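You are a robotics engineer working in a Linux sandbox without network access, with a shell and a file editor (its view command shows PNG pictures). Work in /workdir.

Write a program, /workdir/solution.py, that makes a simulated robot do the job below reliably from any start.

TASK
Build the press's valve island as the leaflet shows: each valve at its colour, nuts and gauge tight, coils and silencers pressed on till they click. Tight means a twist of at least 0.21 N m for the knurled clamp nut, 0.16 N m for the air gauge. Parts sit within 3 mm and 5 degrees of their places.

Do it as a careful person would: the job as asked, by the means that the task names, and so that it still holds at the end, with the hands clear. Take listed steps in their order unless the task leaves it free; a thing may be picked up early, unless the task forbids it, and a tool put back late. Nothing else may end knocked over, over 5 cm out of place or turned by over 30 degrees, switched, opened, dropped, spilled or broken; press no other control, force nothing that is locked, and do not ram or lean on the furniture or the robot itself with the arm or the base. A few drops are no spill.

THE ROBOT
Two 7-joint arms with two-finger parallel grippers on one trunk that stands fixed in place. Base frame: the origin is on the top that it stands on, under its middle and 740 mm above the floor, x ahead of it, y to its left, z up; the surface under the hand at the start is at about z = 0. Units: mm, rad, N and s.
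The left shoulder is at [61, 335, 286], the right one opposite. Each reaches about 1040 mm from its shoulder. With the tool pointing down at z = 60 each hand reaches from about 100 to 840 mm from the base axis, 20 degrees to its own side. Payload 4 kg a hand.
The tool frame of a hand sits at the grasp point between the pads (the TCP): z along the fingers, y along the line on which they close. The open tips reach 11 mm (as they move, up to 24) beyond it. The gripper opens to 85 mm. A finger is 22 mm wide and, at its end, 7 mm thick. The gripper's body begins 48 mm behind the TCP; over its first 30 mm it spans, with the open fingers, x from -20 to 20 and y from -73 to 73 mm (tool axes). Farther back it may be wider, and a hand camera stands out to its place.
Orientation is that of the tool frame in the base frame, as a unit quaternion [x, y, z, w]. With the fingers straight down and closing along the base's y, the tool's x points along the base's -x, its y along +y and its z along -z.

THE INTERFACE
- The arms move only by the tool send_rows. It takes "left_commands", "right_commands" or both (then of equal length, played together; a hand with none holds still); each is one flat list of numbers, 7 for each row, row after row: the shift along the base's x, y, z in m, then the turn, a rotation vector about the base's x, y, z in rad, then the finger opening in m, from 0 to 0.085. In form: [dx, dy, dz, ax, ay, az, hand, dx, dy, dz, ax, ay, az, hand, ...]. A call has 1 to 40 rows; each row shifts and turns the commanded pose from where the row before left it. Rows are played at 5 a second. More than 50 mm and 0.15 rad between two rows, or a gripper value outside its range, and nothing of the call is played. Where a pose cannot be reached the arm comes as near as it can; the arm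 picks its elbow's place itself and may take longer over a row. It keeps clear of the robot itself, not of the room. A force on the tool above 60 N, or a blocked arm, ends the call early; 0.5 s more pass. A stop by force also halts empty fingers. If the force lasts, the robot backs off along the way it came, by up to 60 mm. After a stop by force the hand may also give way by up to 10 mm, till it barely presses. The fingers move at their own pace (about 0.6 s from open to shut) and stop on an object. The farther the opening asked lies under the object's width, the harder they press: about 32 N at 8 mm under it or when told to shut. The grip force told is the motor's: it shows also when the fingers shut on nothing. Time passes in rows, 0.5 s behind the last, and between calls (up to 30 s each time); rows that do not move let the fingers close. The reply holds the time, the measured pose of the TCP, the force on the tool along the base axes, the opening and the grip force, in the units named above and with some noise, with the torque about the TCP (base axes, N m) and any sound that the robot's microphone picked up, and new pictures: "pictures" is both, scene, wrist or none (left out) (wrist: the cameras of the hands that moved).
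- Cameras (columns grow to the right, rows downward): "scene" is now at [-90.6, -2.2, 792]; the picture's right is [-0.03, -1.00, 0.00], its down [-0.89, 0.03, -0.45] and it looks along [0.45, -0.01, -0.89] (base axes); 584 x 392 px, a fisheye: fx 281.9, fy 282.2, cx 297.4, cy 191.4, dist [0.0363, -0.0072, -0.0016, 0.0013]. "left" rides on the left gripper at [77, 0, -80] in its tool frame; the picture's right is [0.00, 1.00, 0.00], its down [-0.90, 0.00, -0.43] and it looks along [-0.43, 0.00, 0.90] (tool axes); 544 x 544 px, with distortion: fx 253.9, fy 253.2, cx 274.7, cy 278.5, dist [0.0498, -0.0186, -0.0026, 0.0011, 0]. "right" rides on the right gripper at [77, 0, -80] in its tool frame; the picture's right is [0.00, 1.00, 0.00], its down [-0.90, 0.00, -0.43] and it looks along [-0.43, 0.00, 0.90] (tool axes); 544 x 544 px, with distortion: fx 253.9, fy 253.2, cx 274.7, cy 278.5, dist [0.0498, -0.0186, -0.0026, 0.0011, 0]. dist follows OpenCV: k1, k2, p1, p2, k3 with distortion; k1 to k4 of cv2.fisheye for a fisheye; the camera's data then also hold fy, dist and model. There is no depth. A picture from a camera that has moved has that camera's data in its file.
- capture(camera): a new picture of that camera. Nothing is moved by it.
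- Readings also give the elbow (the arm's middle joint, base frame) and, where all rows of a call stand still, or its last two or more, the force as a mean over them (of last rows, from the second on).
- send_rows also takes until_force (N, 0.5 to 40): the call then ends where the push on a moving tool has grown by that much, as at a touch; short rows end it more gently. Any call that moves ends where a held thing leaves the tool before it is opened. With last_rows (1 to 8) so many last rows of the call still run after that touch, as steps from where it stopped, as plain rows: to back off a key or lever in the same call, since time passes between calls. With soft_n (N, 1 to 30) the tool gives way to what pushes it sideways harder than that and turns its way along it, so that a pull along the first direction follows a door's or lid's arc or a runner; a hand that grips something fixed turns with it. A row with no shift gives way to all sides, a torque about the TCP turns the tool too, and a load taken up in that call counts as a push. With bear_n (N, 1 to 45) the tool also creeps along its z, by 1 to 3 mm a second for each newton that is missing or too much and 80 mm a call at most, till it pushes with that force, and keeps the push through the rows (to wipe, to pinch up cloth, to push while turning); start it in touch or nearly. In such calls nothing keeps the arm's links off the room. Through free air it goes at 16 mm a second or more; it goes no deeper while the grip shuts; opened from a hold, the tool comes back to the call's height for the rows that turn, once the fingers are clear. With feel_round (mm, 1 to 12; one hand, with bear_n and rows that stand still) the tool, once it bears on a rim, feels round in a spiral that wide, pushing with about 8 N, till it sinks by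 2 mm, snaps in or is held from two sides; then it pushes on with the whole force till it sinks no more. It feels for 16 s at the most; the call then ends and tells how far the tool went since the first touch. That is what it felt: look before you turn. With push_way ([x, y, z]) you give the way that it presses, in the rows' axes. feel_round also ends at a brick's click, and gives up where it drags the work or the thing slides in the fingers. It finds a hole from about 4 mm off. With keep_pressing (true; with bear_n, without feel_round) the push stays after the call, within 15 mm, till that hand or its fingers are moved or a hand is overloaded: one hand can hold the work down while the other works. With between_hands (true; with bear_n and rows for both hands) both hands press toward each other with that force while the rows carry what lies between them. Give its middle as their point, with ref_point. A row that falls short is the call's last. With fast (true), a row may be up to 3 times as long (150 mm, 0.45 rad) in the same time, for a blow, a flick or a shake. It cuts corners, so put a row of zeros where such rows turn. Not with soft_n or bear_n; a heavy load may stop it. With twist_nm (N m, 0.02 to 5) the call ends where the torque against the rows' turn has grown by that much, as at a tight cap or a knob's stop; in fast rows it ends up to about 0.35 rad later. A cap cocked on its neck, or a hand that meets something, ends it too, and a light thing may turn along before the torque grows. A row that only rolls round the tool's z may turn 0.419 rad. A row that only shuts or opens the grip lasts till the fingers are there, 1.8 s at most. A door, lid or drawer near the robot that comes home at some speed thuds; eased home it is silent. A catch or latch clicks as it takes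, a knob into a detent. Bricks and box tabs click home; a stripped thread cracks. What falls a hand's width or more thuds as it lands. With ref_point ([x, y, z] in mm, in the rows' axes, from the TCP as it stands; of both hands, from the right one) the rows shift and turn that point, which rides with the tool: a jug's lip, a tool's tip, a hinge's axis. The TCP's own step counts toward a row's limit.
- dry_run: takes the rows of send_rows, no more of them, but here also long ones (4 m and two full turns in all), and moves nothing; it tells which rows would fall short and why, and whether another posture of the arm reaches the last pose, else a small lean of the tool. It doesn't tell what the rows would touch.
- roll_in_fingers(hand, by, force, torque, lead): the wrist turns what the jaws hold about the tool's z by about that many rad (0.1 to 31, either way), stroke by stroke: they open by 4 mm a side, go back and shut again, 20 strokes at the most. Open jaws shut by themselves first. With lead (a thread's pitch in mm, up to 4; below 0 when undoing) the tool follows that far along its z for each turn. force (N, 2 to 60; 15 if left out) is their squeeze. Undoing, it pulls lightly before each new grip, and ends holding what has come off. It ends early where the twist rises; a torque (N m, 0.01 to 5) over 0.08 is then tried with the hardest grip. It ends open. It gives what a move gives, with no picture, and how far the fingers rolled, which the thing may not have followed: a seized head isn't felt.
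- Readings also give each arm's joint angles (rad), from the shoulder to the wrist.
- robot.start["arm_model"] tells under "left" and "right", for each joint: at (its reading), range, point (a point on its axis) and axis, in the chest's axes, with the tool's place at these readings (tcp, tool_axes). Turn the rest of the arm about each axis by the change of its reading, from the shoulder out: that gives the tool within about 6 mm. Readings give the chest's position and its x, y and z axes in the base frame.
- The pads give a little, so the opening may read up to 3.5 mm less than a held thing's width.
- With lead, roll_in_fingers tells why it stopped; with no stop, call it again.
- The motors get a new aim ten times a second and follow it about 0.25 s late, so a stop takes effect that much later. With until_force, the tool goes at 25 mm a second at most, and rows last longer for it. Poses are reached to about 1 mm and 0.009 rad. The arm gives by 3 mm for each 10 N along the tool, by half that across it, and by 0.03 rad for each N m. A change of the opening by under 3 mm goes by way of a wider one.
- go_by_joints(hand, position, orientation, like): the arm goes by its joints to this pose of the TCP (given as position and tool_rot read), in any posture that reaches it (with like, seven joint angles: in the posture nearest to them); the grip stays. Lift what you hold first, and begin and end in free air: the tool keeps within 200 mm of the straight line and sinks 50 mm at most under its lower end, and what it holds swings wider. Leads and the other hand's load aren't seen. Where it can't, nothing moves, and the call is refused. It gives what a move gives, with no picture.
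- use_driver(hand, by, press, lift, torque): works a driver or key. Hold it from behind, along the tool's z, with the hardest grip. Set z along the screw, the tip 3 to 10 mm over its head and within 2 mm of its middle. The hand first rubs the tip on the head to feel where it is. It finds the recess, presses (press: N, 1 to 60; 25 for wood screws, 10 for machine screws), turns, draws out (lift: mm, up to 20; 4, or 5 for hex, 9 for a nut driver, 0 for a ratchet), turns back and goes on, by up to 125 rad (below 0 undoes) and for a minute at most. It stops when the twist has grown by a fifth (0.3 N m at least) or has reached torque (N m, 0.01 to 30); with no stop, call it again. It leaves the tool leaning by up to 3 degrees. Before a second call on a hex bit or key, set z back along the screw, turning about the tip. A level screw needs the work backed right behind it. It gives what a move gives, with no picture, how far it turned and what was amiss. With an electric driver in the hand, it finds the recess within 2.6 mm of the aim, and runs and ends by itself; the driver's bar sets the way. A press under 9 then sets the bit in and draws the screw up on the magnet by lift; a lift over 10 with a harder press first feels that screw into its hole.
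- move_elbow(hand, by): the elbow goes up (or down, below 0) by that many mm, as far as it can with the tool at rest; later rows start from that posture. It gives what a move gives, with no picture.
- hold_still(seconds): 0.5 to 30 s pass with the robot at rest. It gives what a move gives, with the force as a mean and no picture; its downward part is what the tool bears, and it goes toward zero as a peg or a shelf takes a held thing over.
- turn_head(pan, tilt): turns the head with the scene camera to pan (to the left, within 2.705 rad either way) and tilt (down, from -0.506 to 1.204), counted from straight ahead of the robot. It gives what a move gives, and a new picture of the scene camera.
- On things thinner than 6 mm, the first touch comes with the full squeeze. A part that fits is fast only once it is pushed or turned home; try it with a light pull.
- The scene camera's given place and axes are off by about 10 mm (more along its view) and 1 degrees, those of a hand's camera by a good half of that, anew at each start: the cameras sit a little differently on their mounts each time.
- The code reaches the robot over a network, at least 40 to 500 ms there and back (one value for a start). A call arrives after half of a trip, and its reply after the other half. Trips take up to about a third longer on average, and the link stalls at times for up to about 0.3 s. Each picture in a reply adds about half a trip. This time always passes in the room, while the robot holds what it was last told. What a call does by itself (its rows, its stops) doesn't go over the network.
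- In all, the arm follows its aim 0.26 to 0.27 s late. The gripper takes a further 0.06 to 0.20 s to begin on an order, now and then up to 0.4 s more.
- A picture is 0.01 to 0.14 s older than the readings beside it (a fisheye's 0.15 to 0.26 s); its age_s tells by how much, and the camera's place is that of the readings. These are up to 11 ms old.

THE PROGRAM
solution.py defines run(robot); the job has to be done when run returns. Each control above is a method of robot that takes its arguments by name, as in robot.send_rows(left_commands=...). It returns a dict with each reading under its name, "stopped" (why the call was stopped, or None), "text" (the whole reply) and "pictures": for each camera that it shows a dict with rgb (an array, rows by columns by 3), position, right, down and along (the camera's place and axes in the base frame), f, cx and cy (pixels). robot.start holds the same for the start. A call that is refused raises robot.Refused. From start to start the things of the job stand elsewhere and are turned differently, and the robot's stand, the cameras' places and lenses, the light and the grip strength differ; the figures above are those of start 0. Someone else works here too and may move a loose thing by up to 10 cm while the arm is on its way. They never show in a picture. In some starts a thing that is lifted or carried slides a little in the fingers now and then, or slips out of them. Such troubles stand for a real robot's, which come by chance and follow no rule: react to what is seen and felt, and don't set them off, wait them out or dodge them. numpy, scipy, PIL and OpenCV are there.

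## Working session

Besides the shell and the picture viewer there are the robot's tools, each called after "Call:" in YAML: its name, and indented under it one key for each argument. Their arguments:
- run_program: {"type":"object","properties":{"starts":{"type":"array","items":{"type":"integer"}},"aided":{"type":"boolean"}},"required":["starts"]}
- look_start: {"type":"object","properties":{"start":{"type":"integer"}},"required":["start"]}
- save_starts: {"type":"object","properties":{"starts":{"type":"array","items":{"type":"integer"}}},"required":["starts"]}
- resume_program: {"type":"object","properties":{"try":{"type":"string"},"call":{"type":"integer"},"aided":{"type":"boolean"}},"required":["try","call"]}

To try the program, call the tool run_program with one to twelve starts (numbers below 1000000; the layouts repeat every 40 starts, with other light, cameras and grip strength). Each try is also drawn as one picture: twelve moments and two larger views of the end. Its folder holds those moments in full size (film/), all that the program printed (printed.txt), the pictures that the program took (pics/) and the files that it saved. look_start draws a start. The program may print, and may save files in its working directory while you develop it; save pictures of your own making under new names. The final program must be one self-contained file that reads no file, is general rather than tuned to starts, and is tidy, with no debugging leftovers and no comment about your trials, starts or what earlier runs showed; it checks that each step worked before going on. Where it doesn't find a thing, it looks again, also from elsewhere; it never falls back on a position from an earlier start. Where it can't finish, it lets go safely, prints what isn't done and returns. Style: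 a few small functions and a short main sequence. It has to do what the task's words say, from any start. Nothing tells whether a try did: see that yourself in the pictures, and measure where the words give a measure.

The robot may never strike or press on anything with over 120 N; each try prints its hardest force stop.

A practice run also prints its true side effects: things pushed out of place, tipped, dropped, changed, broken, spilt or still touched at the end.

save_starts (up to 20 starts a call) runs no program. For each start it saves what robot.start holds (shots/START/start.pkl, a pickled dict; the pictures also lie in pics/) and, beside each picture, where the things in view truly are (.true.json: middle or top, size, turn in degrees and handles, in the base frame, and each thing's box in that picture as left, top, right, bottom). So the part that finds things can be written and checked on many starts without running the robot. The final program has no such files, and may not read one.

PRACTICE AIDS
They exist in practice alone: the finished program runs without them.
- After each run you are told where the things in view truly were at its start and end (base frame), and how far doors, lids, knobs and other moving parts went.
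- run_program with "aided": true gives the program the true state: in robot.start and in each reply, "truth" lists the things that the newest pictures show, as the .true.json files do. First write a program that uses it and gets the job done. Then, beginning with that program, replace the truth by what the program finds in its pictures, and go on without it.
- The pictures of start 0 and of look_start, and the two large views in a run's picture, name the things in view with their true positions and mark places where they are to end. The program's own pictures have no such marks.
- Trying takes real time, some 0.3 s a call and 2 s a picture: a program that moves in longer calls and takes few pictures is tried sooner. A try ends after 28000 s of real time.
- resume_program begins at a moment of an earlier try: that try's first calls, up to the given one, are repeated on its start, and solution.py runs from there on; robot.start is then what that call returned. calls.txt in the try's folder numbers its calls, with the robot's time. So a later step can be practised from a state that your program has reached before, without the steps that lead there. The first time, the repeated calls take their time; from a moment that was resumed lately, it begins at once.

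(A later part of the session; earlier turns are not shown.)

```bash
cd /workdir; cat src/h_job.py
```

```text
# ---------------------------------------------------------------- getting one's bearings

SIGHTS = [(300, (-0.15, 0), None), (200, (-0.3, 0.4), (0, 1)), (200, (0.1, -0.2), (1, 0)),
          (280, (-0.3, -0.5), (0, -1)), (200, (-0.3, 0.1), (-1, 0))]
LOOKOUTS = level_grid((-290, -120, 120, 350), (-600, -360, -120, 120, 360, 600), 0).reshape(-1, 3)


def find_manifold(bench):
    """Clears the head camera's view and finds the manifold and the leaflet roughly."""
    for arm in bench.arms:
        arm.settle(raised(arm.T, max(0, 330 - arm.T[2, 3])), 30)
        arm.swing(*arm.joints(np.array([arm.T, arm.parking])))
    for pan, tilt in ((0, 1.15), (0.25, 1.0), (-0.25, 1.0), (0, 0.85)):
        view = View(bench.robot.turn_head(pan=pan, tilt=tilt)["pictures"]["scene"])
        manifold = locate_manifold(view)
        leaflet = None if manifold is None else locate_leaflet(view, manifold)
        if leaflet is not None:
            bench.manifold, bench.leaflet = manifold, pose(-manifold[:3, 3]) @ leaflet
            return
    raise Failed("the manifold and its leaflet are not to be seen")


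def calibrate(bench, arm):
    """Measures the manifold's pose and how this hand's camera is mounted, from several sides."""
    sightings = []
    for distance, ray, side in 2 * SIGHTS:
        with bench.trying():
            bench.aim_camera(apply(bench.manifold, np.array([0, 0, TOP]))[0], distance, ray, side, arm)
            sightings += see_ports(arm.look(), bench.manifold, 18 if sightings else 50)
        if sightings:
            bench.manifold, arm.mount, misfit = adjust(sightings, bench.manifold)
            if len(sightings) >= len(SIGHTS) and misfit < 0.6:
                return
    raise Failed(f"the {arm.name} camera does not show the manifold clearly")


def read_labels(bench):
    """The valves in the order of the colour labels on the manifold's front."""
    labels = apply(bench.manifold, grid((-44.5,), STATIONS, (18, 20, 22))[0])
    for side in ((-1, 0), (-0.8, 0.6), (-0.8, -0.6)):
        with bench.trying():
            bench.aim_camera(labels.mean((0, 1)), 200, (-0.5, 0), side)
            view = bench.look()
            scores = view.sample(view.colours, labels).mean(1)
            order = max(permutations(VALVES), key=lambda order: scores[range(4), order].sum())
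            if scores[range(4), order].min() > 0:
                return [VALVES[colour] for colour in order]
    raise Failed("the colour labels cannot be read")


def search(bench, kind, wanted, near):
    """Looks near this point, and on over the bench till it knows enough parts; each time from another side."""
    bench.searches, bench.missing = bench.searches + 1, [kind]
    side = turned("z", 2.4 * bench.searches)[:3, 0]
    for place in [near, *sorted(apply(bench.manifold, LOOKOUTS) + 40 * side, key=lambda place: norm(place - near))]:
        with bench.trying():
            bench.aim_camera(place, 340, side=side[:2] / 4)
            doubtful = [thing for thing in bench.observe() if thing.quality < 0.7]
            if doubtful and len(bench.known(kind)) < wanted:
                bench.aim_camera(max(doubtful, key=lambda thing: thing.gain).middle, 200)
                bench.observe()
        if len(bench.known(kind)) >= wanted:
            return


def survey(bench):
    """Looks over the bench around the manifold, from left to right."""
    places = apply(bench.manifold, level_grid((-120, 150), (360, 120, -120, -360), 0))
    for place in places.swapaxes(0, 1).reshape(-1, 3):
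        with bench.trying():
            bench.aim_camera(place, 340)
            bench.observe()


# ---------------------------------------------------------------- taking a part and setting it down

SPOTS = level_grid(np.arange(130, 560, 30), np.arange(-420, 421, 35), 0).reshape(-1, 3)
UNMOVED, SLIDING, SWINGING = np.array([[0.05, 0.05, slide, 0, swing, 0.002]
                                       for slide, swing in ((0.05, 0.002), (3, 0.002), (3, 0.1))])


def go_over(bench, arm, width, goal):
    """Brings this arm's hand over a pose, open for a thing of this width."""
    bench.use(arm)
    arm.open(width)
    bench.travel(hovering(goal, arm.skin()))


def go_down(bench, arm, width, goal, within):
    go_over(bench, arm, width, goal)
    arm.settle(hovering(goal, arm.skin()), 1.2)
    arm.settle(goal, within, stride=5, until_force=5)


def settings(kind, grasps, width):
    """The ways to set the part down at the origin: its poses, and for each grasp the hand's pose and the cost."""
    rests = (kind.ways[:, None] @ kind.twins).reshape(-1, 1, 4, 4)
    exact = rests @ grasps
    T = lifted(exact, hand_skin(width), 2)
    drop = (T - exact)[..., 2, 3]
    return rests, T, np.where(drop < 9, 12 * kind.tilt(rests) + awkwardness(T) + drop / 3, np.inf)


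@cache
def setting_costs(kind, hold):
    return settings(kind, hold.grasps, hold.width)[2].min(0)


def next_grip(kind, rest):
    """The hand's pose and skin for the grip that is best for standing the part up from this rest."""
    options = []
    for hold in kind.holds:
        skin, T = hand_skin(hold.width), rest @ kind.twins[:, None] @ hold.grasps
        costs = awkwardness(T) + setting_costs(kind, hold) + hold.costs + 99 * (lifted(T, skin, 1.5) - T)[..., 2, 3]
        options.append((costs.min(), T.reshape(-1, 4, 4)[costs.argmin()], skin))
    return min(options, key=lambda option: option[0])[1:]


def choose_grasp(bench, seat, sought, loyalty):
    """The best part, arm, width and hand pose: for going straight to the seat, or else by way of the table.

    Parts other than the one sought so far cost loyalty more. Arm and pose are None where no hand can grip any."""
    options, kind, everything = [], seat.kind, bench.relief()
    in_the_way = [thing for thing in bench.known(kind) if bench.over_manifold(thing.middle)]
    reliefs = {thing: bench.relief(without=thing) for thing in in_the_way or bench.known(kind)}
    for hold in kind.holds:
        skin, grasps = hand_skin(hold.width), hold.grasps
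        onward = np.minimum(bench.rate(seat.T @ kind.twins[:, None] @ grasps, skin, everything).min(1),
                            8 + setting_costs(kind, hold))
        for thing, relief in reliefs.items():
            T = thing.T @ kind.twins[:, None] @ grasps
            doubt = 3 * (1 - thing.quality) + (loyalty if sought and not thing.overlaps(sought) else 0)
            costs = bench.rate(T, skin, relief) + onward[:, None] + hold.costs + doubt
            arm, *best = np.unravel_index(costs.argmin(), costs.shape)
            options.append((costs.min(), thing, bench.arms[arm], hold.width, T[*best]))
    if not options:
        raise Lost("there is none to be seen", bench.arm.T[:3, 3])
    cost, thing, arm, width, goal = min(options, key=lambda option: option[0])
    return (thing, arm, width, goal) if cost < np.inf else (thing, None, 0, None)


def nudge(bench, thing):
    """Pushes a part a little way into the open with the fingertips."""
    skin, others, ways = hand_skin(0), bench.relief(without=thing), YAWS[:, :3, 0]
    corners, tips = apply(thing.T, thing.kind.corners), pose((0, 0, fingertip(0)))
    behind = thing.middle * (1, 1, 0) + ways * (ways @ (corners - thing.middle).T - 20).min(1, keepdims=True)
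    T = lifted(pose(behind)[:, None] @ STANCES[::5] @ inv(tips), skin, corners[:, 2].min() + 3)
    costs = np.max([bench.rate(pose(ways * gone)[:, None] @ T, skin, others).min(0) for gone in (20, 40, 60)], 0)
    ends = thing.middle + 50 * ways
    costs += (norm(ends - (330, 0, 0), axis=1) / 40 - others.room(ends).clip(0, 40) / 8)[:, None]
    arm, goal = bench.easiest(T.reshape(-1, 4, 4), skin, bench.relief(), bench.arms, costs.ravel())
    way = ways[np.argmax(ways @ (thing.middle - (goal @ tips)[:3, 3]))]
    go_down(bench, arm, 0, goal, 1.5)
    bench.shunned.append((arm, goal))
    arm.shift(pose(60 * way) @ goal, 4, until_force=6)
    thing.quality = 0.4
    arm.shift(pose(-6 * way) @ arm.T)
    arm.rise()


def approach(bench, seat):
    """Brings a hand over a part that it has just seen from close by. Returns the part and the pose to grip it at."""
    seen, sought = [], None
    for attempt in range(8):
        thing, arm, width, goal = choose_grasp(bench, seat, sought, attempt ** 2 / 2)
        sure = thing in seen and norm(thing.middle - sought.middle) < 70
        if sure and arm:
            return thing, arm, width, goal
        if sure:
            nudge(bench, thing)
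        if arm and lean(goal) < 0.3 and thing is not sought:
            go_over(bench, arm, width, goal)
        else:
            bench.aim_camera(thing.middle, 200, side=turned("z", 2.4 * attempt)[:2, 0] if attempt else None, arm=arm)
        seen, sought = bench.observe(), thing
    bench.loose = [other for other in bench.loose if other is not thing]
    raise Failed("it is not where it seemed to be")


def look_closely(bench, thing):
    """The part as it shows between the open fingers; it must not be the other way up."""
    check = partial(examine, in_shade(bench.look()), thing.kind)
    seen = check(thing.T, ON_TABLE / 60, reach=2)
    moved = max((check(thing.T, ON_TABLE / 2, reach=reach) for reach in (4, 7)), key=lambda other: other.quality)
    flipped = check(thing.T @ thing.kind.flip, ON_TABLE / 2, reach=7)
    on_end = abs(thing.T[2, 2]) > 0.9 and not thing.kind.even
    if on_end and flipped.quality > 0.6 and flipped.merit > 1.3 * max(seen.merit, moved.merit):
        thing.T, thing.certain = flipped.T, True
        raise Blocked("it is the other way up")
    return moved if moved.quality > seen.quality + 0.1 else seen


def pick(bench, thing, arm, width, goal):
    """Goes down round the part, checks that it is still there, grips and lifts it."""
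    grasp = inv(thing.T) @ goal
    go_down(bench, arm, width, goal, 1.5)
    seen = look_closely(bench, thing)
    if seen.quality < 0.4 or thing.kind.apart(seen.T, thing.T)[0] > 5:
        if bench.failures(arm, goal) < 2:
            raise Blocked("it has been moved")
        seen = thing
    arm.settle(seen.T @ grasp, 1.0, until_force=5)
    offset = apply(inv(arm.T) @ seen.T - inv(grasp), thing.kind.middle)[0]
    arm.grip(Thing(thing.kind, pose(offset * (1, 0, 1)) @ inv(grasp)))
    bench.loose.remove(thing)
    arm.rise()


def follow_held(bench, least=0.2):
    """Looks whether the part has slid up or down or has swung in the fingers, and returns its pose."""
    arm, view = bench.arm, in_shade(bench.look())
    kind, was = arm.held.kind, arm.T @ arm.held.T
    pads = arm.T @ pose((0, 0, fingertip(arm.width) - 4)) @ turned("y", np.arctan2(arm.T[2, 0], arm.T[2, 2]))
    best = examine(view, kind, was, UNMOVED, pads)
    for freedom, swings, margin in ((SLIDING, (0,), 0.08), (SWINGING, (-0.15, 0, 0.15), 0.2)):
        guesses = pads @ pose(grid((0,), (0,), (-8, -4, 0, 4)), grid((0,), swings, (0,))) @ inv(pads) @ was
        moved = max((examine(view, kind, T, freedom, pads) for T in guesses.reshape(-1, 4, 4)), key=lambda t: t.quality)
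        if moved.quality > max(best.quality + margin, 0.65):
            best = moved
    if best.quality < least:
        raise Failed("it has turned in the fingers")
    arm.held = Thing(kind, inv(arm.T) @ best.T, best.quality)
    return best.T


def choose_spot(bench):
    """The hand's pose that puts the held part down as nearly upright as it can, with room for the next grip."""
    arm, kind, relief = bench.arm, bench.arm.held.kind, bench.relief()
    rests, T, costs = (values[:, 0] for values in settings(kind, inv(arm.held.T)[None], arm.width))
    arms_in_reach = sum(abs(norm((SPOTS - a.shoulder)[:, :2], axis=1) - 480) < 170 for a in bench.arms)
    merits = relief.room(SPOTS).clip(0, 110) / 25 + 1.5 * arms_in_reach
    spots, ways = np.argsort(-merits)[:100], np.argsort(costs)[:4]
    places = pose(SPOTS[spots] + (0, 0, 2))[:, None] @ YAWS[::2]
    later = [bench.rate(places @ grip, skin, relief).min(0) for grip, skin in (next_grip(kind, r) for r in rests[ways])]
    costs = costs[ways] + np.dstack(later).clip(0, 8) * (kind.tilt(rests[ways]) > 1) - merits[spots, None, None]
    return bench.easiest((places[:, :, None] @ T[ways]).reshape(-1, 4, 4), arm.skin(), relief, [arm], costs.ravel())[1]


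def set_down(bench):
    follow_held(bench, 0)
    arm, kind, goal = bench.arm, bench.arm.held.kind, choose_spot(bench)
    bench.travel(hovering(goal, arm.skin()))
    arm.settle(raised(goal, 10), 1.0, stride=5, until_force=5)
    arm.shift(raised(goal, -3), 1.0, until_force=3)
    bench.loose.append(Thing(kind, kind.rested(arm.T @ arm.held.T), 0.7))
    arm.let_go()
    bench.observe()


# ---------------------------------------------------------------- fitting a part

ON_SEAT = np.array([0.1, 0.1, 3, 0.004, 0.004, 0.004])


@dataclass(eq=False)
class Seat:
    """Where a part goes, and how it is fastened there.

    entry: the height above the seat at which the part meets its pin or hole; thread: the last part of that way, which
    it has to be screwed; slack: how much of that is left for later; started: it is on its thread already; heights:
    the range in which the camera sees it when it sits right."""
    kind: Kind
    T: np.ndarray
    entry: float
    press: float = 0
    torque: float = 0
    lead: float = 0
    thread: float = 0
    slack: float = 0
    started: bool = False
    heights: tuple = (-3, 3)
    tries: int = 0

    def height(self, T):
        return apply(T - self.T, self.kind.middle)[0, 2]

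    def bears(self, T, above=0.0, aside=2.0):
        """Whether a part at this pose is on the seat, or by up to so much above it."""
        miss = apply(T - self.T, self.kind.middle)[0]
        return (norm(miss[:2]) < aside and -4 < miss[2] < above + 2.5
                and self.kind.apart(self.T, T)[1] < aside * (0.015 if self.kind is BAR else 0.045))


def seats_on(manifold, valves):
    """The seats in the leaflet's order. The first nut is tightened last: alone it would lever the bar off."""
    def at(x, y, z):
        return manifold @ pose((x, y, z), (0, 0, -pi / 2))

    def nut(stud, heights=(-3, 2), **how):
        return Seat(NUT, at(*stud, 84), 12, torque=0.3, lead=1.25, thread=7.3, heights=heights, **how)

    return [Seat(GAUGE, at(*GAUGE_PORT, 36), 8, torque=0.22, lead=1.0, thread=3.2, heights=(-3, 2)),
            *(Seat(PLATE, at(0, y, 34), 21) for y in STATIONS),
            *(Seat(kind, at(0, y, 46), 9) for kind, y in zip(valves, STATIONS)),
            Seat(BAR, at(-14, 0, 74), 22),
            nut(STUDS[0], slack=1.1, heights=(-0.7, 2.2)), nut(STUDS[1]), nut(STUDS[0], started=True),
            *(Seat(COIL, at(14, y, 74), 20, press=18, heights=(-3, 4.5)) for y in STATIONS),
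            *(Seat(SILENCER, at(*fitting, 36.5), 13.5, press=18, heights=(-3, 4.5)) for fitting in FITTINGS)]


def line_up(bench, seat):
    """Brings the held part to just above its seat."""
    arm = bench.arm
    for _ in range(3):
        goals = seat.T @ seat.kind.twins @ inv(arm.held.T)
        goal = bench.easiest(goals, hand_skin(arm.width), bench.relief(), [arm])[1]
        bench.travel(hovering(goal, arm.skin()))
        if Seat(seat.kind, arm.T @ arm.held.T, 0).bears(follow_held(bench)):
            break
    goal = seat.kind.twin(seat.T, arm.T @ arm.held.T) @ inv(arm.held.T)
    arm.settle(hovering(goal, arm.skin()), 1.2)
    arm.settle(raised(goal, seat.entry + 5), 0.6, stride=5, until_force=5)


def push_home(bench, seat):
    """Lowers the part till it touches, feels for the way in, and presses. Tells whether it went all the way."""
    arm = bench.arm
    goal = seat.kind.twin(seat.T, arm.T @ arm.held.T) @ inv(arm.held.T)
    arm.shift(raised(goal, -2), 1.5, until_force=4)
    clicked = arm.clicked
    if not clicked and (seat.press or arm.T[2, 3] > goal[2, 3] + seat.thread + 1.5):
        arm.stay(3, bear_n=seat.press or 8, feel_round=3, push_way=[0, 0, -1])
        clicked = arm.clicked
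    return clicked or (seat.bears(follow_held(bench), seat.thread, 5) and (not seat.press or arm.tug()))


def insert(bench, seat):
    """Puts the held part on its seat and keeps hold of it."""
    for _ in range(3):
        line_up(bench, seat)
        if push_home(bench, seat):
            return
        bench.arm.rise()
    raise Failed("it does not go onto its seat")


def screw_home(bench, seat):
    """Screws the held part to its height, if the tool is along its axis. Tells whether that is done."""
    arm, height = bench.arm, seat.height(bench.arm.T @ bench.arm.held.T)
    if lean(arm.T) > 0.05 or norm((arm.T - seat.T)[:2, 3]) > 3:
        arm.let_go()
        return False
    screw = partial(arm.screw, seat.T[:2, 3], seat.lead, seat.torque)
    height = seat.thread if height > seat.thread - 1.5 else height
    seat.tries += 1
    if seat.tries % 3 == 0:
        screw(-seat.lead)
        height += seat.lead
    if seat.slack:
        return not screw(height - seat.slack)
    return screw(max(height, 0), spare=3)


def regrip(bench, seat, T):
    """Grips a part that stands on its seat at this pose, with the tool along its axis."""
    hold = seat.kind.holds[0]
    skin, goals = hand_skin(hold.width), T @ seat.kind.twins[:, None] @ hold.grasps[hold.straight]
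    costs = np.tile(hold.costs[hold.straight], len(goals))
    arm, goal = bench.easiest(goals.reshape(-1, 4, 4), skin, bench.relief(), bench.arms, costs)
    go_down(bench, arm, hold.width, goal, 0.7)
    arm.grip(Thing(seat.kind, inv(goal) @ T))


def find_on_seat(bench, seat):
    """Lets go and looks. Returns the part's pose if it stands on its seat or on the way down to it."""
    bench.arm.let_go()
    for side in (None, (-1, 0), (1, 0)):
        if side or lean(bench.arm.T) > 0.3 or norm((bench.arm.T - seat.T)[:2, 3]) > 20:
            bench.aim_camera(apply(seat.T, seat.kind.middle)[0], 150, (-0.45, 0), side)
        view = bench.look()
        seen = max((examine(view, seat.kind, raised(seat.T, z), ON_SEAT) for z in np.arange(0, seat.entry + 3, 4)),
                   key=lambda thing: thing.quality)
        if seen.quality > 0.5 and seat.bears(seen.T, seat.entry):
            return raised(seat.T, seat.height(seen.T))
    return None


def fetch(bench, seat, wanted, thorough):
    """Picks up a part for this seat. Searches first if one is lost: till as many as wanted are known, or more."""
    bench.arm.rise()
    if bench.arm.held:
        set_down(bench)
    if thorough or bench.lost is not None or not bench.known(seat.kind):
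        near, bench.lost = bench.arm.T[:3, 3] if bench.lost is None else bench.lost, None
        search(bench, seat.kind, wanted + thorough, near * (1, 1, 0))
    pick(bench, *approach(bench, seat))


def fit(bench, seat, wanted):
    """Fetches a part and fixes it on its seat, trying again when something goes wrong."""
    bench.fitted = [thing for thing in bench.fitted if not np.array_equal(thing.T, seat.T)]
    standing, bench.missing = seat.T if seat.started else None, []
    for attempt in range(20):
        done = at_seat = False
        with bench.trying():
            if standing is None:
                fetch(bench, seat, wanted, thorough=attempt % 7 == 6)
                at_seat = True
                insert(bench, seat)
            else:
                regrip(bench, seat, standing)
                standing, at_seat = None, True
                if not (seat.lead or push_home(bench, seat)):
                    raise Failed("it is stuck on its way down")
            done = not seat.lead or screw_home(bench, seat)
        if at_seat and (done or not bench.arm.held) and bench.over_manifold(bench.arm.T[:3, 3], 40):
            with bench.trying():
                standing = find_on_seat(bench, seat)
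                if done and standing is not None and seat.heights[0] < seat.height(standing) < seat.heights[1]:
                    bench.fitted.append(Thing(seat.kind, seat.T))
                    return
                raise Failed("it does not sit right")
    raise Failed(f"the {seat.kind.name}: {bench.trouble}")


def get_ready(bench):
    """Finds the manifold, the cameras' mounts and the parts. Returns the seats to be filled."""
    find_manifold(bench)
    for arm in bench.arms[::-1]:
        calibrate(bench, arm)
    seats = seats_on(bench.manifold, read_labels(bench))
    survey(bench)
    return seats


def stand_back(bench):
    """Puts down what is still held and takes the hand away."""
    for _ in range(3):
        with bench.trying():
            bench.arm.rise()
            if bench.arm.held:
                set_down(bench)
    with bench.trying():
        if bench.manifold is not None:
            bench.travel(bench.arm.parking)


def run(robot):
    bench, seats = Bench(robot), None
    try:
        seats = get_ready(bench)
        while seats:
            fit(bench, seats[0], sum(seat.kind is seats[0].kind and not seat.started for seat in seats))
            seats.pop(0)
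        print("The valve island is built.")
    except Failed as why:
        print(f"Stopped: {why}. Not fitted:", ", ".join(seat.kind.name for seat in seats) if seats else "every part")
    stand_back(bench)
```

```bash
cd /workdir; cat src/a_geom.py src/b_view.py src/c_cal.py src/d_models.py
```

```text
"""Builds the valve island: finds each part with the hand cameras, fits it, and checks that it sits."""
import re
from contextlib import contextmanager
from dataclasses import dataclass, replace
from functools import cache, partial
from itertools import pairwise, permutations, product

import cv2
import numpy as np
from numpy import pi, radians
from numpy.linalg import inv, norm
from scipy.optimize import least_squares
from scipy.spatial.transform import Rotation


class Failed(Exception):
    """A step did not work."""


class Blocked(Failed):
    """The hand could not work at the pose that was chosen."""


class Lost(Failed):
    """A part has to be looked for anew, beginning near a point."""

    def __init__(self, why, near):
        super().__init__(why)
        self.near = near


# ---------------------------------------------------------------- poses (4 x 4, mm)

def pose(p=(0, 0, 0), turn=(0, 0, 0)):
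    p, turn = np.asarray(p, float), np.asarray(turn, float)
    T = np.zeros(np.broadcast_shapes(p.shape, turn.shape)[:-1] + (4, 4))
    T[..., :3, :3] = Rotation.from_rotvec(turn.reshape(-1, 3)).as_matrix().reshape(*turn.shape, 3)
    T[..., :3, 3], T[..., 3, 3] = p, 1
    return T


def turned(axis, angle):
    return pose(turn=np.multiply.outer(angle, np.eye(3)["xyz".index(axis)]))


def raised(T, height):
    return pose((0, 0, height)) @ T


def apply(T, points):
    return points @ np.swapaxes(T[..., :3, :3], -1, -2) + T[..., None, :3, 3]


def step(a, b):
    """Shift and rotation vector, in base axes, from pose a to pose b."""
    return np.r_[b[:3, 3] - a[:3, 3], Rotation.from_matrix(b[:3, :3] @ a[:3, :3].T).as_rotvec()]


def grid(*axes):
    return np.stack(np.meshgrid(*axes, indexing="ij"), -1).astype(float)


DOWN = turned("y", pi)
YAWS = turned("z", np.arange(24) * pi / 12)


# ---------------------------------------------------------------- pictures

CAMERA = np.array([77.0, 0, -80])


class View:
    """A picture, freed of its lens's distortion, and the place of the camera that took it."""

    def __init__(self, picture, hand=None, gap=85.0, mount=np.zeros(6)):
        self.hand, self.gap = hand, gap
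        lens = np.array([[picture["f"], 0, picture["cx"]], [0, picture["fy"], picture["cy"]], [0, 0, 1]])
        size, dist = picture["rgb"].shape[1::-1], np.array(picture["dist"], float)
        if picture["model"] == "fisheye":
            size, self.K = (900, 600), np.array([[280.0, 0, 450], [0, 280, 300], [0, 0, 1]])
            maps = cv2.fisheye.initUndistortRectifyMap(lens, dist[:4], np.eye(3), self.K, size, cv2.CV_32F)
        else:
            self.K = lens
            maps = cv2.initUndistortRectifyMap(lens, dist, np.eye(3), lens, size, cv2.CV_32F)
        self.rgb = cv2.remap(np.float32(picture["rgb"]), *maps, cv2.INTER_CUBIC, borderMode=cv2.BORDER_REPLICATE)
        self.grey = self.rgb.mean(2)
        self.nominal = pose(picture["position"] if hand is None else apply(hand, CAMERA)[0])
        axes = np.array([picture["right"], picture["down"], picture["along"]]).T
        self.nominal[:3, :3] = Rotation.from_matrix(axes).as_matrix()
        self.remount(mount)

    def remount(self, mount):
        self.T = self.nominal @ pose(mount[:3], mount[3:])
        return self

    def project(self, points):
        p = (points - self.T[:3, 3]) @ self.T[:3, :3] @ self.K.T
        return p[..., :2] / np.maximum(p[..., 2:], 1)

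    def ground(self, pixels, z=0.0):
        """Where the rays of these pixels meet the level plane at height z."""
        rays = np.concatenate([pixels, np.ones_like(pixels[..., :1])], -1) @ inv(self.K).T @ self.T[:3, :3].T
        return self.T[:3, 3] + rays * (z - self.T[2, 3]) / np.minimum(rays[..., 2:], -1e-3)

    def sample(self, image, points):
        return lookup(image, self.project(points))


def lookup(image, pixels):
    pixels = np.float32(pixels)
    return cv2.remap(image, pixels[..., 0], pixels[..., 1], cv2.INTER_LINEAR, borderMode=cv2.BORDER_REPLICATE)


def level_grid(xs, ys, z):
    return grid(xs, ys, (z,))[:, :, 0]


def best_match(image, template, mask=None):
    """Quality and place (row, column of its middle) of the template's best match."""
    match = cv2.matchTemplate(image, np.float32(template), cv2.TM_CCOEFF_NORMED, mask=mask)
    match = np.nan_to_num(match, posinf=0, neginf=0)
    i, j = np.unravel_index(match.argmax(), match.shape)
    return match[i, j], i + template.shape[0] // 2, j + template.shape[1] // 2


# ---------------------------------------------------------------- the manifold and the cameras' mounts

TOP = 34.0
PORTS = grid((-10, 0, 10), (-60, -20, 20, 60), (TOP,)).reshape(-1, 3)


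def locate_bright(view, z, near, shape, rim):
    """Pose of a bright, level rectangle on the dark table, within the bounds near (x from, to, y from, to).

    shape: its bounds in its own frame; rim: the bounds of what is compared."""
    def within(bounds, points):
        return np.float32(((points > bounds[::2]) & (points < bounds[1::2])).all(-1))

    half = np.ceil(np.abs(rim)[[0, 2]] / 3 + (rim[3] / 6, 4)) * 3
    points = level_grid(*(np.arange(near[2 * k] - half[k], near[2 * k + 1] + half[k], 3) for k in (0, 1)), z)
    image = np.log(view.sample(view.grey, points).clip(0) + 5)
    offsets = level_grid(*(np.arange(-h, h + 1, 3) for h in half), 0)
    fits = []
    for angle in radians(np.arange(-24, 24.1, 1)):
        local = offsets @ turned("z", angle)[:3, :2]
        fits.append((*best_match(image, within(shape, local), within(rim, local)), angle))
    quality, i, j, angle = max(fits)
    return pose((*points[i, j, :2], 0), (0, 0, angle)) if quality > 0.6 else None


def locate_manifold(view):
    return locate_bright(view, TOP, (120, 500, -380, 380), (-44.5, 44.5, -179, 179), (-66, 66, -200, 200))


def locate_leaflet(view, manifold):
    """Pose of the standing leaflet, by the lower edge of its front."""
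    near = np.repeat(manifold[:2, 3], 2) + (150, 400, -300, 300)
    return locate_bright(view, 0, near, (0, 20, -210, 210), (-18, 18, -240, 240))


def see_ports(view, manifold, reach):
    """The manifold's air ports that a picture shows clearly, each with its pixel."""
    points = level_grid(np.arange(-20 - reach, 20 + reach, 0.5), np.arange(-70 - reach, 70 + reach, 0.5), TOP)
    offsets = level_grid(np.arange(-20, 20.1, 0.5), np.arange(-70, 70.1, 0.5), TOP)
    image, matches = view.sample(view.grey, apply(manifold, points)), []
    for scale in ((0.95, 0.95, 1), (1, 1, 1), (1.05, 1.05, 1)):
        template = norm(offsets[:, :, None] - PORTS * scale, axis=-1).min(-1).clip(2, 4.5)
        matches.append((*best_match(image, template), scale))
    quality, i, j, scale = max(matches, key=lambda match: match[0])
    around = level_grid(np.arange(-6, 6.1, 0.25), np.arange(-6, 6.1, 0.25), 0)
    r = norm(around, axis=-1)
    eye = (inv(manifold) @ view.T)[:3, 3]
    ports, pixels = [], []
    for port in PORTS[PORTS[:, 0] * eye[0] < 1.5 * eye[2]]:
        centre = port * scale + points[i, j] * (1, 1, 0)
        for _ in range(6):
            patch = view.sample(view.grey, apply(manifold, centre + around))
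            light, dark = np.median(patch[(r > 4.5) & (r < 6)]), patch[r < 1.5].mean()
            depth = (light - patch) / max(light - dark, 1)
            weight = np.clip(depth - 0.3, 0, 0.6) * (r < 4.8)
            centre = centre + np.tensordot(weight, around, 2) / (weight.sum() + 1e-9)
        if quality > 0.4 and dark < 0.65 * light and depth[(r > 4.3) & (r < 4.9)].max() < 0.4:
            ports.append(port)
            pixels.append(view.project(apply(manifold, centre))[0])
    return [(view, np.array(ports), np.array(pixels))] if len(ports) >= 5 else []


def adjust(sightings, manifold):
    """The manifold's pose and the camera's mounting error that best explain the ports seen, and the misfit."""
    def moved(x):
        return manifold @ pose((x[0], x[1], 0), (0, 0, x[2]))

    def errors(x):
        misses = [view.remount(x[3:]).project(apply(moved(x), ports)) - pixels for view, ports, pixels in sightings]
        return np.r_[np.concatenate(misses).ravel() / 0.2, x / np.repeat((100, 6, 0.012), 3)]

    x = least_squares(errors, np.zeros(9), x_scale="jac").x
    result = least_squares(errors, x, loss="soft_l1", x_scale="jac")
    return moved(result.x), result.x[3:], np.percentile(abs(result.fun), 85) * 0.2


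# ---------------------------------------------------------------- shapes of the things

YELLOW, RED, GREEN, BLUE, BLACK, WHITE, PALE, HOLE, GREY, SHINY, DARK, ANY = range(12)


@dataclass(eq=False)
class Solid:
    """A convex piece of one colour: a lower and an upper outline."""
    low: np.ndarray
    high: np.ndarray
    colour: int = GREY

    def __post_init__(self):
        self.corners = np.r_[self.low, self.high]
        self.middle = self.corners.mean(0)

    def skin(self, spacing):
        """Points all over the surface."""
        def between(a, b):
            return np.linspace(a, b, int(norm(a - b, axis=-1).max() / spacing) + 2).reshape(-1, 3)
        low, high = (between(r, np.roll(r, 1, 0)) for r in (self.low, self.high))
        points = np.r_[between(low, high), between(low, low.mean(0) + 0 * low), between(high, high.mean(0) + 0 * high)]
        return points[np.unique(np.round((points - self.middle) / spacing * 1.2), axis=0, return_index=True)[1]]


def prism(outline, z0, z1, colour, at):
    low, high = (np.c_[outline + at, np.full(len(outline), z)] for z in (z0, z1))
    return Solid(low, high, colour)


def box(x, y, z0, z1, colour=GREY, at=(0, 0)):
    return prism(np.array([(-x, -y), (x, -y), (x, y), (-x, y)]) / 2, z0, z1, colour, at)


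def rod(diameter, z0, z1, colour=GREY, at=(0, 0)):
    angles = np.arange(24) * pi / 12
    return prism(np.c_[np.cos(angles), np.sin(angles)] * diameter / 2, z0, z1, colour, at)


def spots(diameter, z, places, colour=HOLE):
    return [rod(diameter, z, z, colour, at) for at in places]


def fingertip(gap):
    """How far the fingertips reach beyond the TCP at this opening."""
    return np.sqrt(57.15 ** 2 - (gap / 2 - 4.9) ** 2) - 32


def finger_solids(gap):
    """The gripper as its own camera sees it, in the tool's frame."""
    tip, solids = fingertip(gap), [box(44, 76, -100, -52)]
    for side in (-1, 1):
        y = side * gap / 2
        solids += [box(24, 15, tip - 39, tip + 1, at=(0, y + side * 7)),
                   Solid(box(40, 72, -90, -90, at=(0, side * 40)).low,
                         box(36, 36, tip - 39, tip - 39, at=(0, y + side * 17)).low)]
    return solids


PLAY = 10.0


@cache
def hand_skin(width):
    """Points on the fingers, swept from this width to PLAY more, and points on the rest of the hand."""
    tip, wide = fingertip(width), width + PLAY
    fingers = [box(22, PLAY / 2 + thick, tip - to, tip - since, at=(0, side * (width / 2 + PLAY / 4 + thick / 2)))
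               for side in (-1, 1) for thick, since, to in ((7.5, 0, 6), (13, 6, 40))]
    body = [box(32, wide + 60, tip - 58, tip - 42), box(34, 132, -92, tip - 58), box(92, 76, -160, -85, at=(-9, 0)),
            box(96, 84, -175, -82, at=(48, 0)), rod(92, -340, -160)]
    return np.concatenate([s.skin(5) for s in fingers]), np.concatenate([s.skin(17) for s in body])


@dataclass(eq=False)
class Hold:
    """A way to pinch a thing: along which of its axes, at what height and over what width.

    The fingertips go at most deepest beyond a point that lies short of the thing's axis."""
    axis: str
    height: float
    width: float
    deepest: float = 12
    short: float = 0

    def __post_init__(self):
        closing = {"x": turned("z", pi / 2), "y": np.eye(4), "z": turned("x", pi / 2)}[self.axis]
        pads = [(0, depth) for depth in (12, 9, 6, 4, 3) if depth <= self.deepest] + [(-6, 5), (6, 5)]
        aside, depth, face, lean, flip = np.array([(*pad, *angles) for pad in pads for angles in product(
            np.arange(4) * pi / 2, radians(np.arange(-60, 61, 15)), (0, pi))]).T
        tips = np.c_[aside - 11 * np.sin(lean), 0 * aside, 11 * abs(np.sin(lean)) - depth + self.short]
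        self.grasps = (pose((0, 0, self.height)) @ closing @ turned("y", face) @ pose(tips) @ turned("y", lean)
                       @ DOWN @ turned("z", flip) @ pose((0, 0, -fingertip(self.width))))
        self.costs = 4 / depth + abs(aside) / 6 + abs(lean) / 2
        self.straight = (aside == 0) & (face == 0) & (abs(lean) < 0.01)


@dataclass(eq=False)
class Kind:
    """A sort of thing. Its frame: z up from its foot.

    tilts: how it can rest (degrees about x and y); toppling: tilts from which it falls onto its foot; folds: how
    often it looks the same in a full turn; even: it is the same upside down."""
    name: str
    solids: list
    tilts: tuple = ((0, 0),)
    folds: int = 1
    holds: tuple = ()
    stride: float = 15
    even: bool = False
    toppling: tuple = ()

    def __post_init__(self):
        self.corners = np.concatenate([s.corners for s in self.solids])
        self.colours = np.array([ANY] + [s.colour for s in self.solids])
        self.middle = (self.corners.min(0) + self.corners.max(0)) / 2
        self.half = self.corners.max(0) - self.middle
        self.radius = norm(self.corners - self.middle, axis=1).max()
        self.ways = np.array([self.rested(pose(turn=radians((*tilt, 0))) @ pose(-self.middle))
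                              for tilt in self.tilts + self.toppling])
        self.twins = turned("z", np.arange(self.folds) * 2 * pi / self.folds)
        self.flip = pose(self.middle) @ turned("x", pi) @ pose(-self.middle)
        if self.even:
            self.twins = np.r_[self.twins, self.twins @ self.flip]

    def twin(self, T, like):
        """Of the poses that leave the thing as it is at T, the one that is turned most like the other."""
        return max(T @ self.twins, key=lambda twin: np.sum(twin[:3, :3] * like[:3, :3]))

    def apart(self, a, b):
        """Distance and angle between two poses of the thing."""
        b = self.twin(b, a)
        angle = norm(step(a, b)[3:]) if self.folds < 24 else np.arccos(np.clip(a[:3, 2] @ b[:3, 2], -1, 1))
        return norm(apply(a - b, self.middle)), angle

    def tilt(self, T):
        return np.arccos(np.clip(abs(T[..., 2, 2]) if self.even else T[..., 2, 2], -1, 1))

    def rested(self, T, z=0.0):
        return raised(T, z - apply(T, self.corners)[:, 2].min())

    def rests(self):
        """The ways it can rest on the table, with its middle over the origin."""
        for way in self.ways[:len(self.tilts)]:
            span = 360 if abs(way[2, 2]) < 0.99 and not self.even else 360 / self.folds
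            yield from turned("z", radians(np.arange(0, span, self.stride))) @ way


def valve(name, colour):
    solids = [box(21.2, 55.2, 0, 11), box(21.2, 55.2, 11, 28, colour), rod(8.4, 28, 47.6, GREY, (0, 14))]
    tilts = ((0, 0), (0, 90), (0, -90), (90, 0), (-90, 0), (158, 0))
    return Kind(name + " valve", solids, tilts, 1, (Hold("y", 19, 56), Hold("x", 19, 22)))


def round_part(name, solids, *holds, tilts=(0, 90, 180)):
    return Kind(name, solids, tuple((0, tilt) for tilt in tilts), 24, holds)


PLATE_HOLES, STUD_HOLES = [(0, y) for y in range(-20, 21, 10)], ((-100, 0), (100, 0))
PLATE = Kind("throttle plate", [box(21.5, 55.5, 0, 12, YELLOW), *spots(5.2, 12.1, PLATE_HOLES),
                                *spots(5.2, -0.1, PLATE_HOLES)],
             ((0, 0), (0, 90), (90, 0)), 2,
             (Hold("y", 6, 56), Hold("x", 6, 22), Hold("z", 6, 12), Hold("y", 10.5, 56, 3)), even=True)
VALVES = {RED: valve("red", RED), GREEN: valve("green", GREEN), BLUE: valve("blue", BLUE),
          YELLOW: valve("yellow", YELLOW)}
BAR = Kind("clamp bar", [box(224, 18, 0, 10, BLACK), *spots(9, 10.1, STUD_HOLES, ANY),
                         *spots(9, -0.1, STUD_HOLES, ANY)],
           ((0, 0), (90, 0)), 2, (Hold("y", 5, 18), Hold("z", 5, 10, 3, 6)), stride=4, even=True, toppling=((45, 0),))
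NUT = round_part("clamp nut", [rod(16, 0, 4.4, YELLOW), rod(27.4, 4.4, 14, YELLOW), *spots(8.6, 14.1, [0]),
                               *spots(8.6, -0.1, [0])], Hold("y", 9, 28, 6), Hold("z", 7, 14))
COIL = round_part("coil", [rod(22, 0, 24, BLACK), rod(10.6, 24.1, 32, SHINY), *spots(8.6, 32.1, [0], BLACK)],
                  Hold("y", 16, 22), Hold("z", 16, 32))
SILENCER = round_part("silencer", [rod(7, 0, 13.5, BLACK), rod(15.5, 13.5, 19.5, BLACK), rod(15.5, 19.5, 46, PALE),
                                   rod(14, 47, 47, WHITE)], Hold("y", 33, 16), Hold("z", 23.5, 47))
GAUGE = round_part("air gauge", [rod(8, 0, 8, YELLOW), rod(15, 8, 15.9, YELLOW), rod(38, 16, 16, DARK),
                                 rod(39, 16, 35, BLACK), rod(36.4, 36.1, 36.1, WHITE)],
                   Hold("y", 27, 40, 6), Hold("z", 18, 36), tilts=(0, 45, 90, 180))
PARTS = [PLATE, *VALVES.values(), BAR, NUT, COIL, SILENCER, GAUGE]

RACK = Kind("rack", [box(37, 180, 0, 17.9), box(37, 180, 18, 18, WHITE)], folds=2, stride=5)
RACK_HOLES = [(SILENCER, (0, 65, 4)), (SILENCER, (0, 15, 4)), (GAUGE, (0, -50, 10))]
LEAFLET = Kind("leaflet and the room behind it",
               [box(332 - 0.51 * z, 444, z, z + 15, at=(154 + 0.255 * z, 0)) for z in range(0, 270, 15)])
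ROBOT = Kind("robot", [rod(104, 0, 150), *(box(90, 64, z, z + 50, at=(-25, 0)) for z in range(0, 800, 50)),
                       *(rod(96, z, z + 50, at=(60, y)) for y in (-330, 330) for z in range(0, 700, 50))])
STATIONS, STUDS = (60, 20, -20, -60), ((-14, 100), (-14, -100))
GAUGE_PORT, FITTINGS = (0, 154.7), ((25, -157.7), (-25, -157.7))
FLANGE, SHADE = Kind("flange", [box(112, 420, 0, 6)]), Kind("the manifold's shade", [box(104, 374, 0, 0)])
MANIFOLD = Kind("manifold", [
    box(89, 358, 0, TOP, WHITE), box(14, 134, 10, 26, at=(52, 0)), rod(18, TOP, 44, at=GAUGE_PORT),
    *(rod(7, TOP, 96, at=at) for at in STUDS), *(rod(14, TOP, 50, at=at) for at in FITTINGS),
    *(rod(4, TOP, 55, at=at) for at in product((-20, 20), STATIONS))])


@dataclass(eq=False)
class Thing:
    kind: Kind
    T: np.ndarray
    quality: float = 1.0
    gain: float = 0.0
    shown: float = 1.0
    certain: bool = False

    @staticmethod
    def best(things):
        return max(things, key=lambda thing: thing.merit, default=None)

    @property
    def merit(self):
        return self.gain * self.quality * (1.1 if self.kind.tilt(self.T) < 0.3 else 1)

    @property
    def middle(self):
        return apply(self.T, self.kind.middle)[0]

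    def overlaps(self, other):
        return self.contains(other.middle) or other.contains(self.middle)

    def contains(self, point):
        margin = (4, 4, 20 if self.kind is RACK else 4)
        return (abs(apply(inv(self.T), point) - self.kind.middle) < self.kind.half + margin).all()
```

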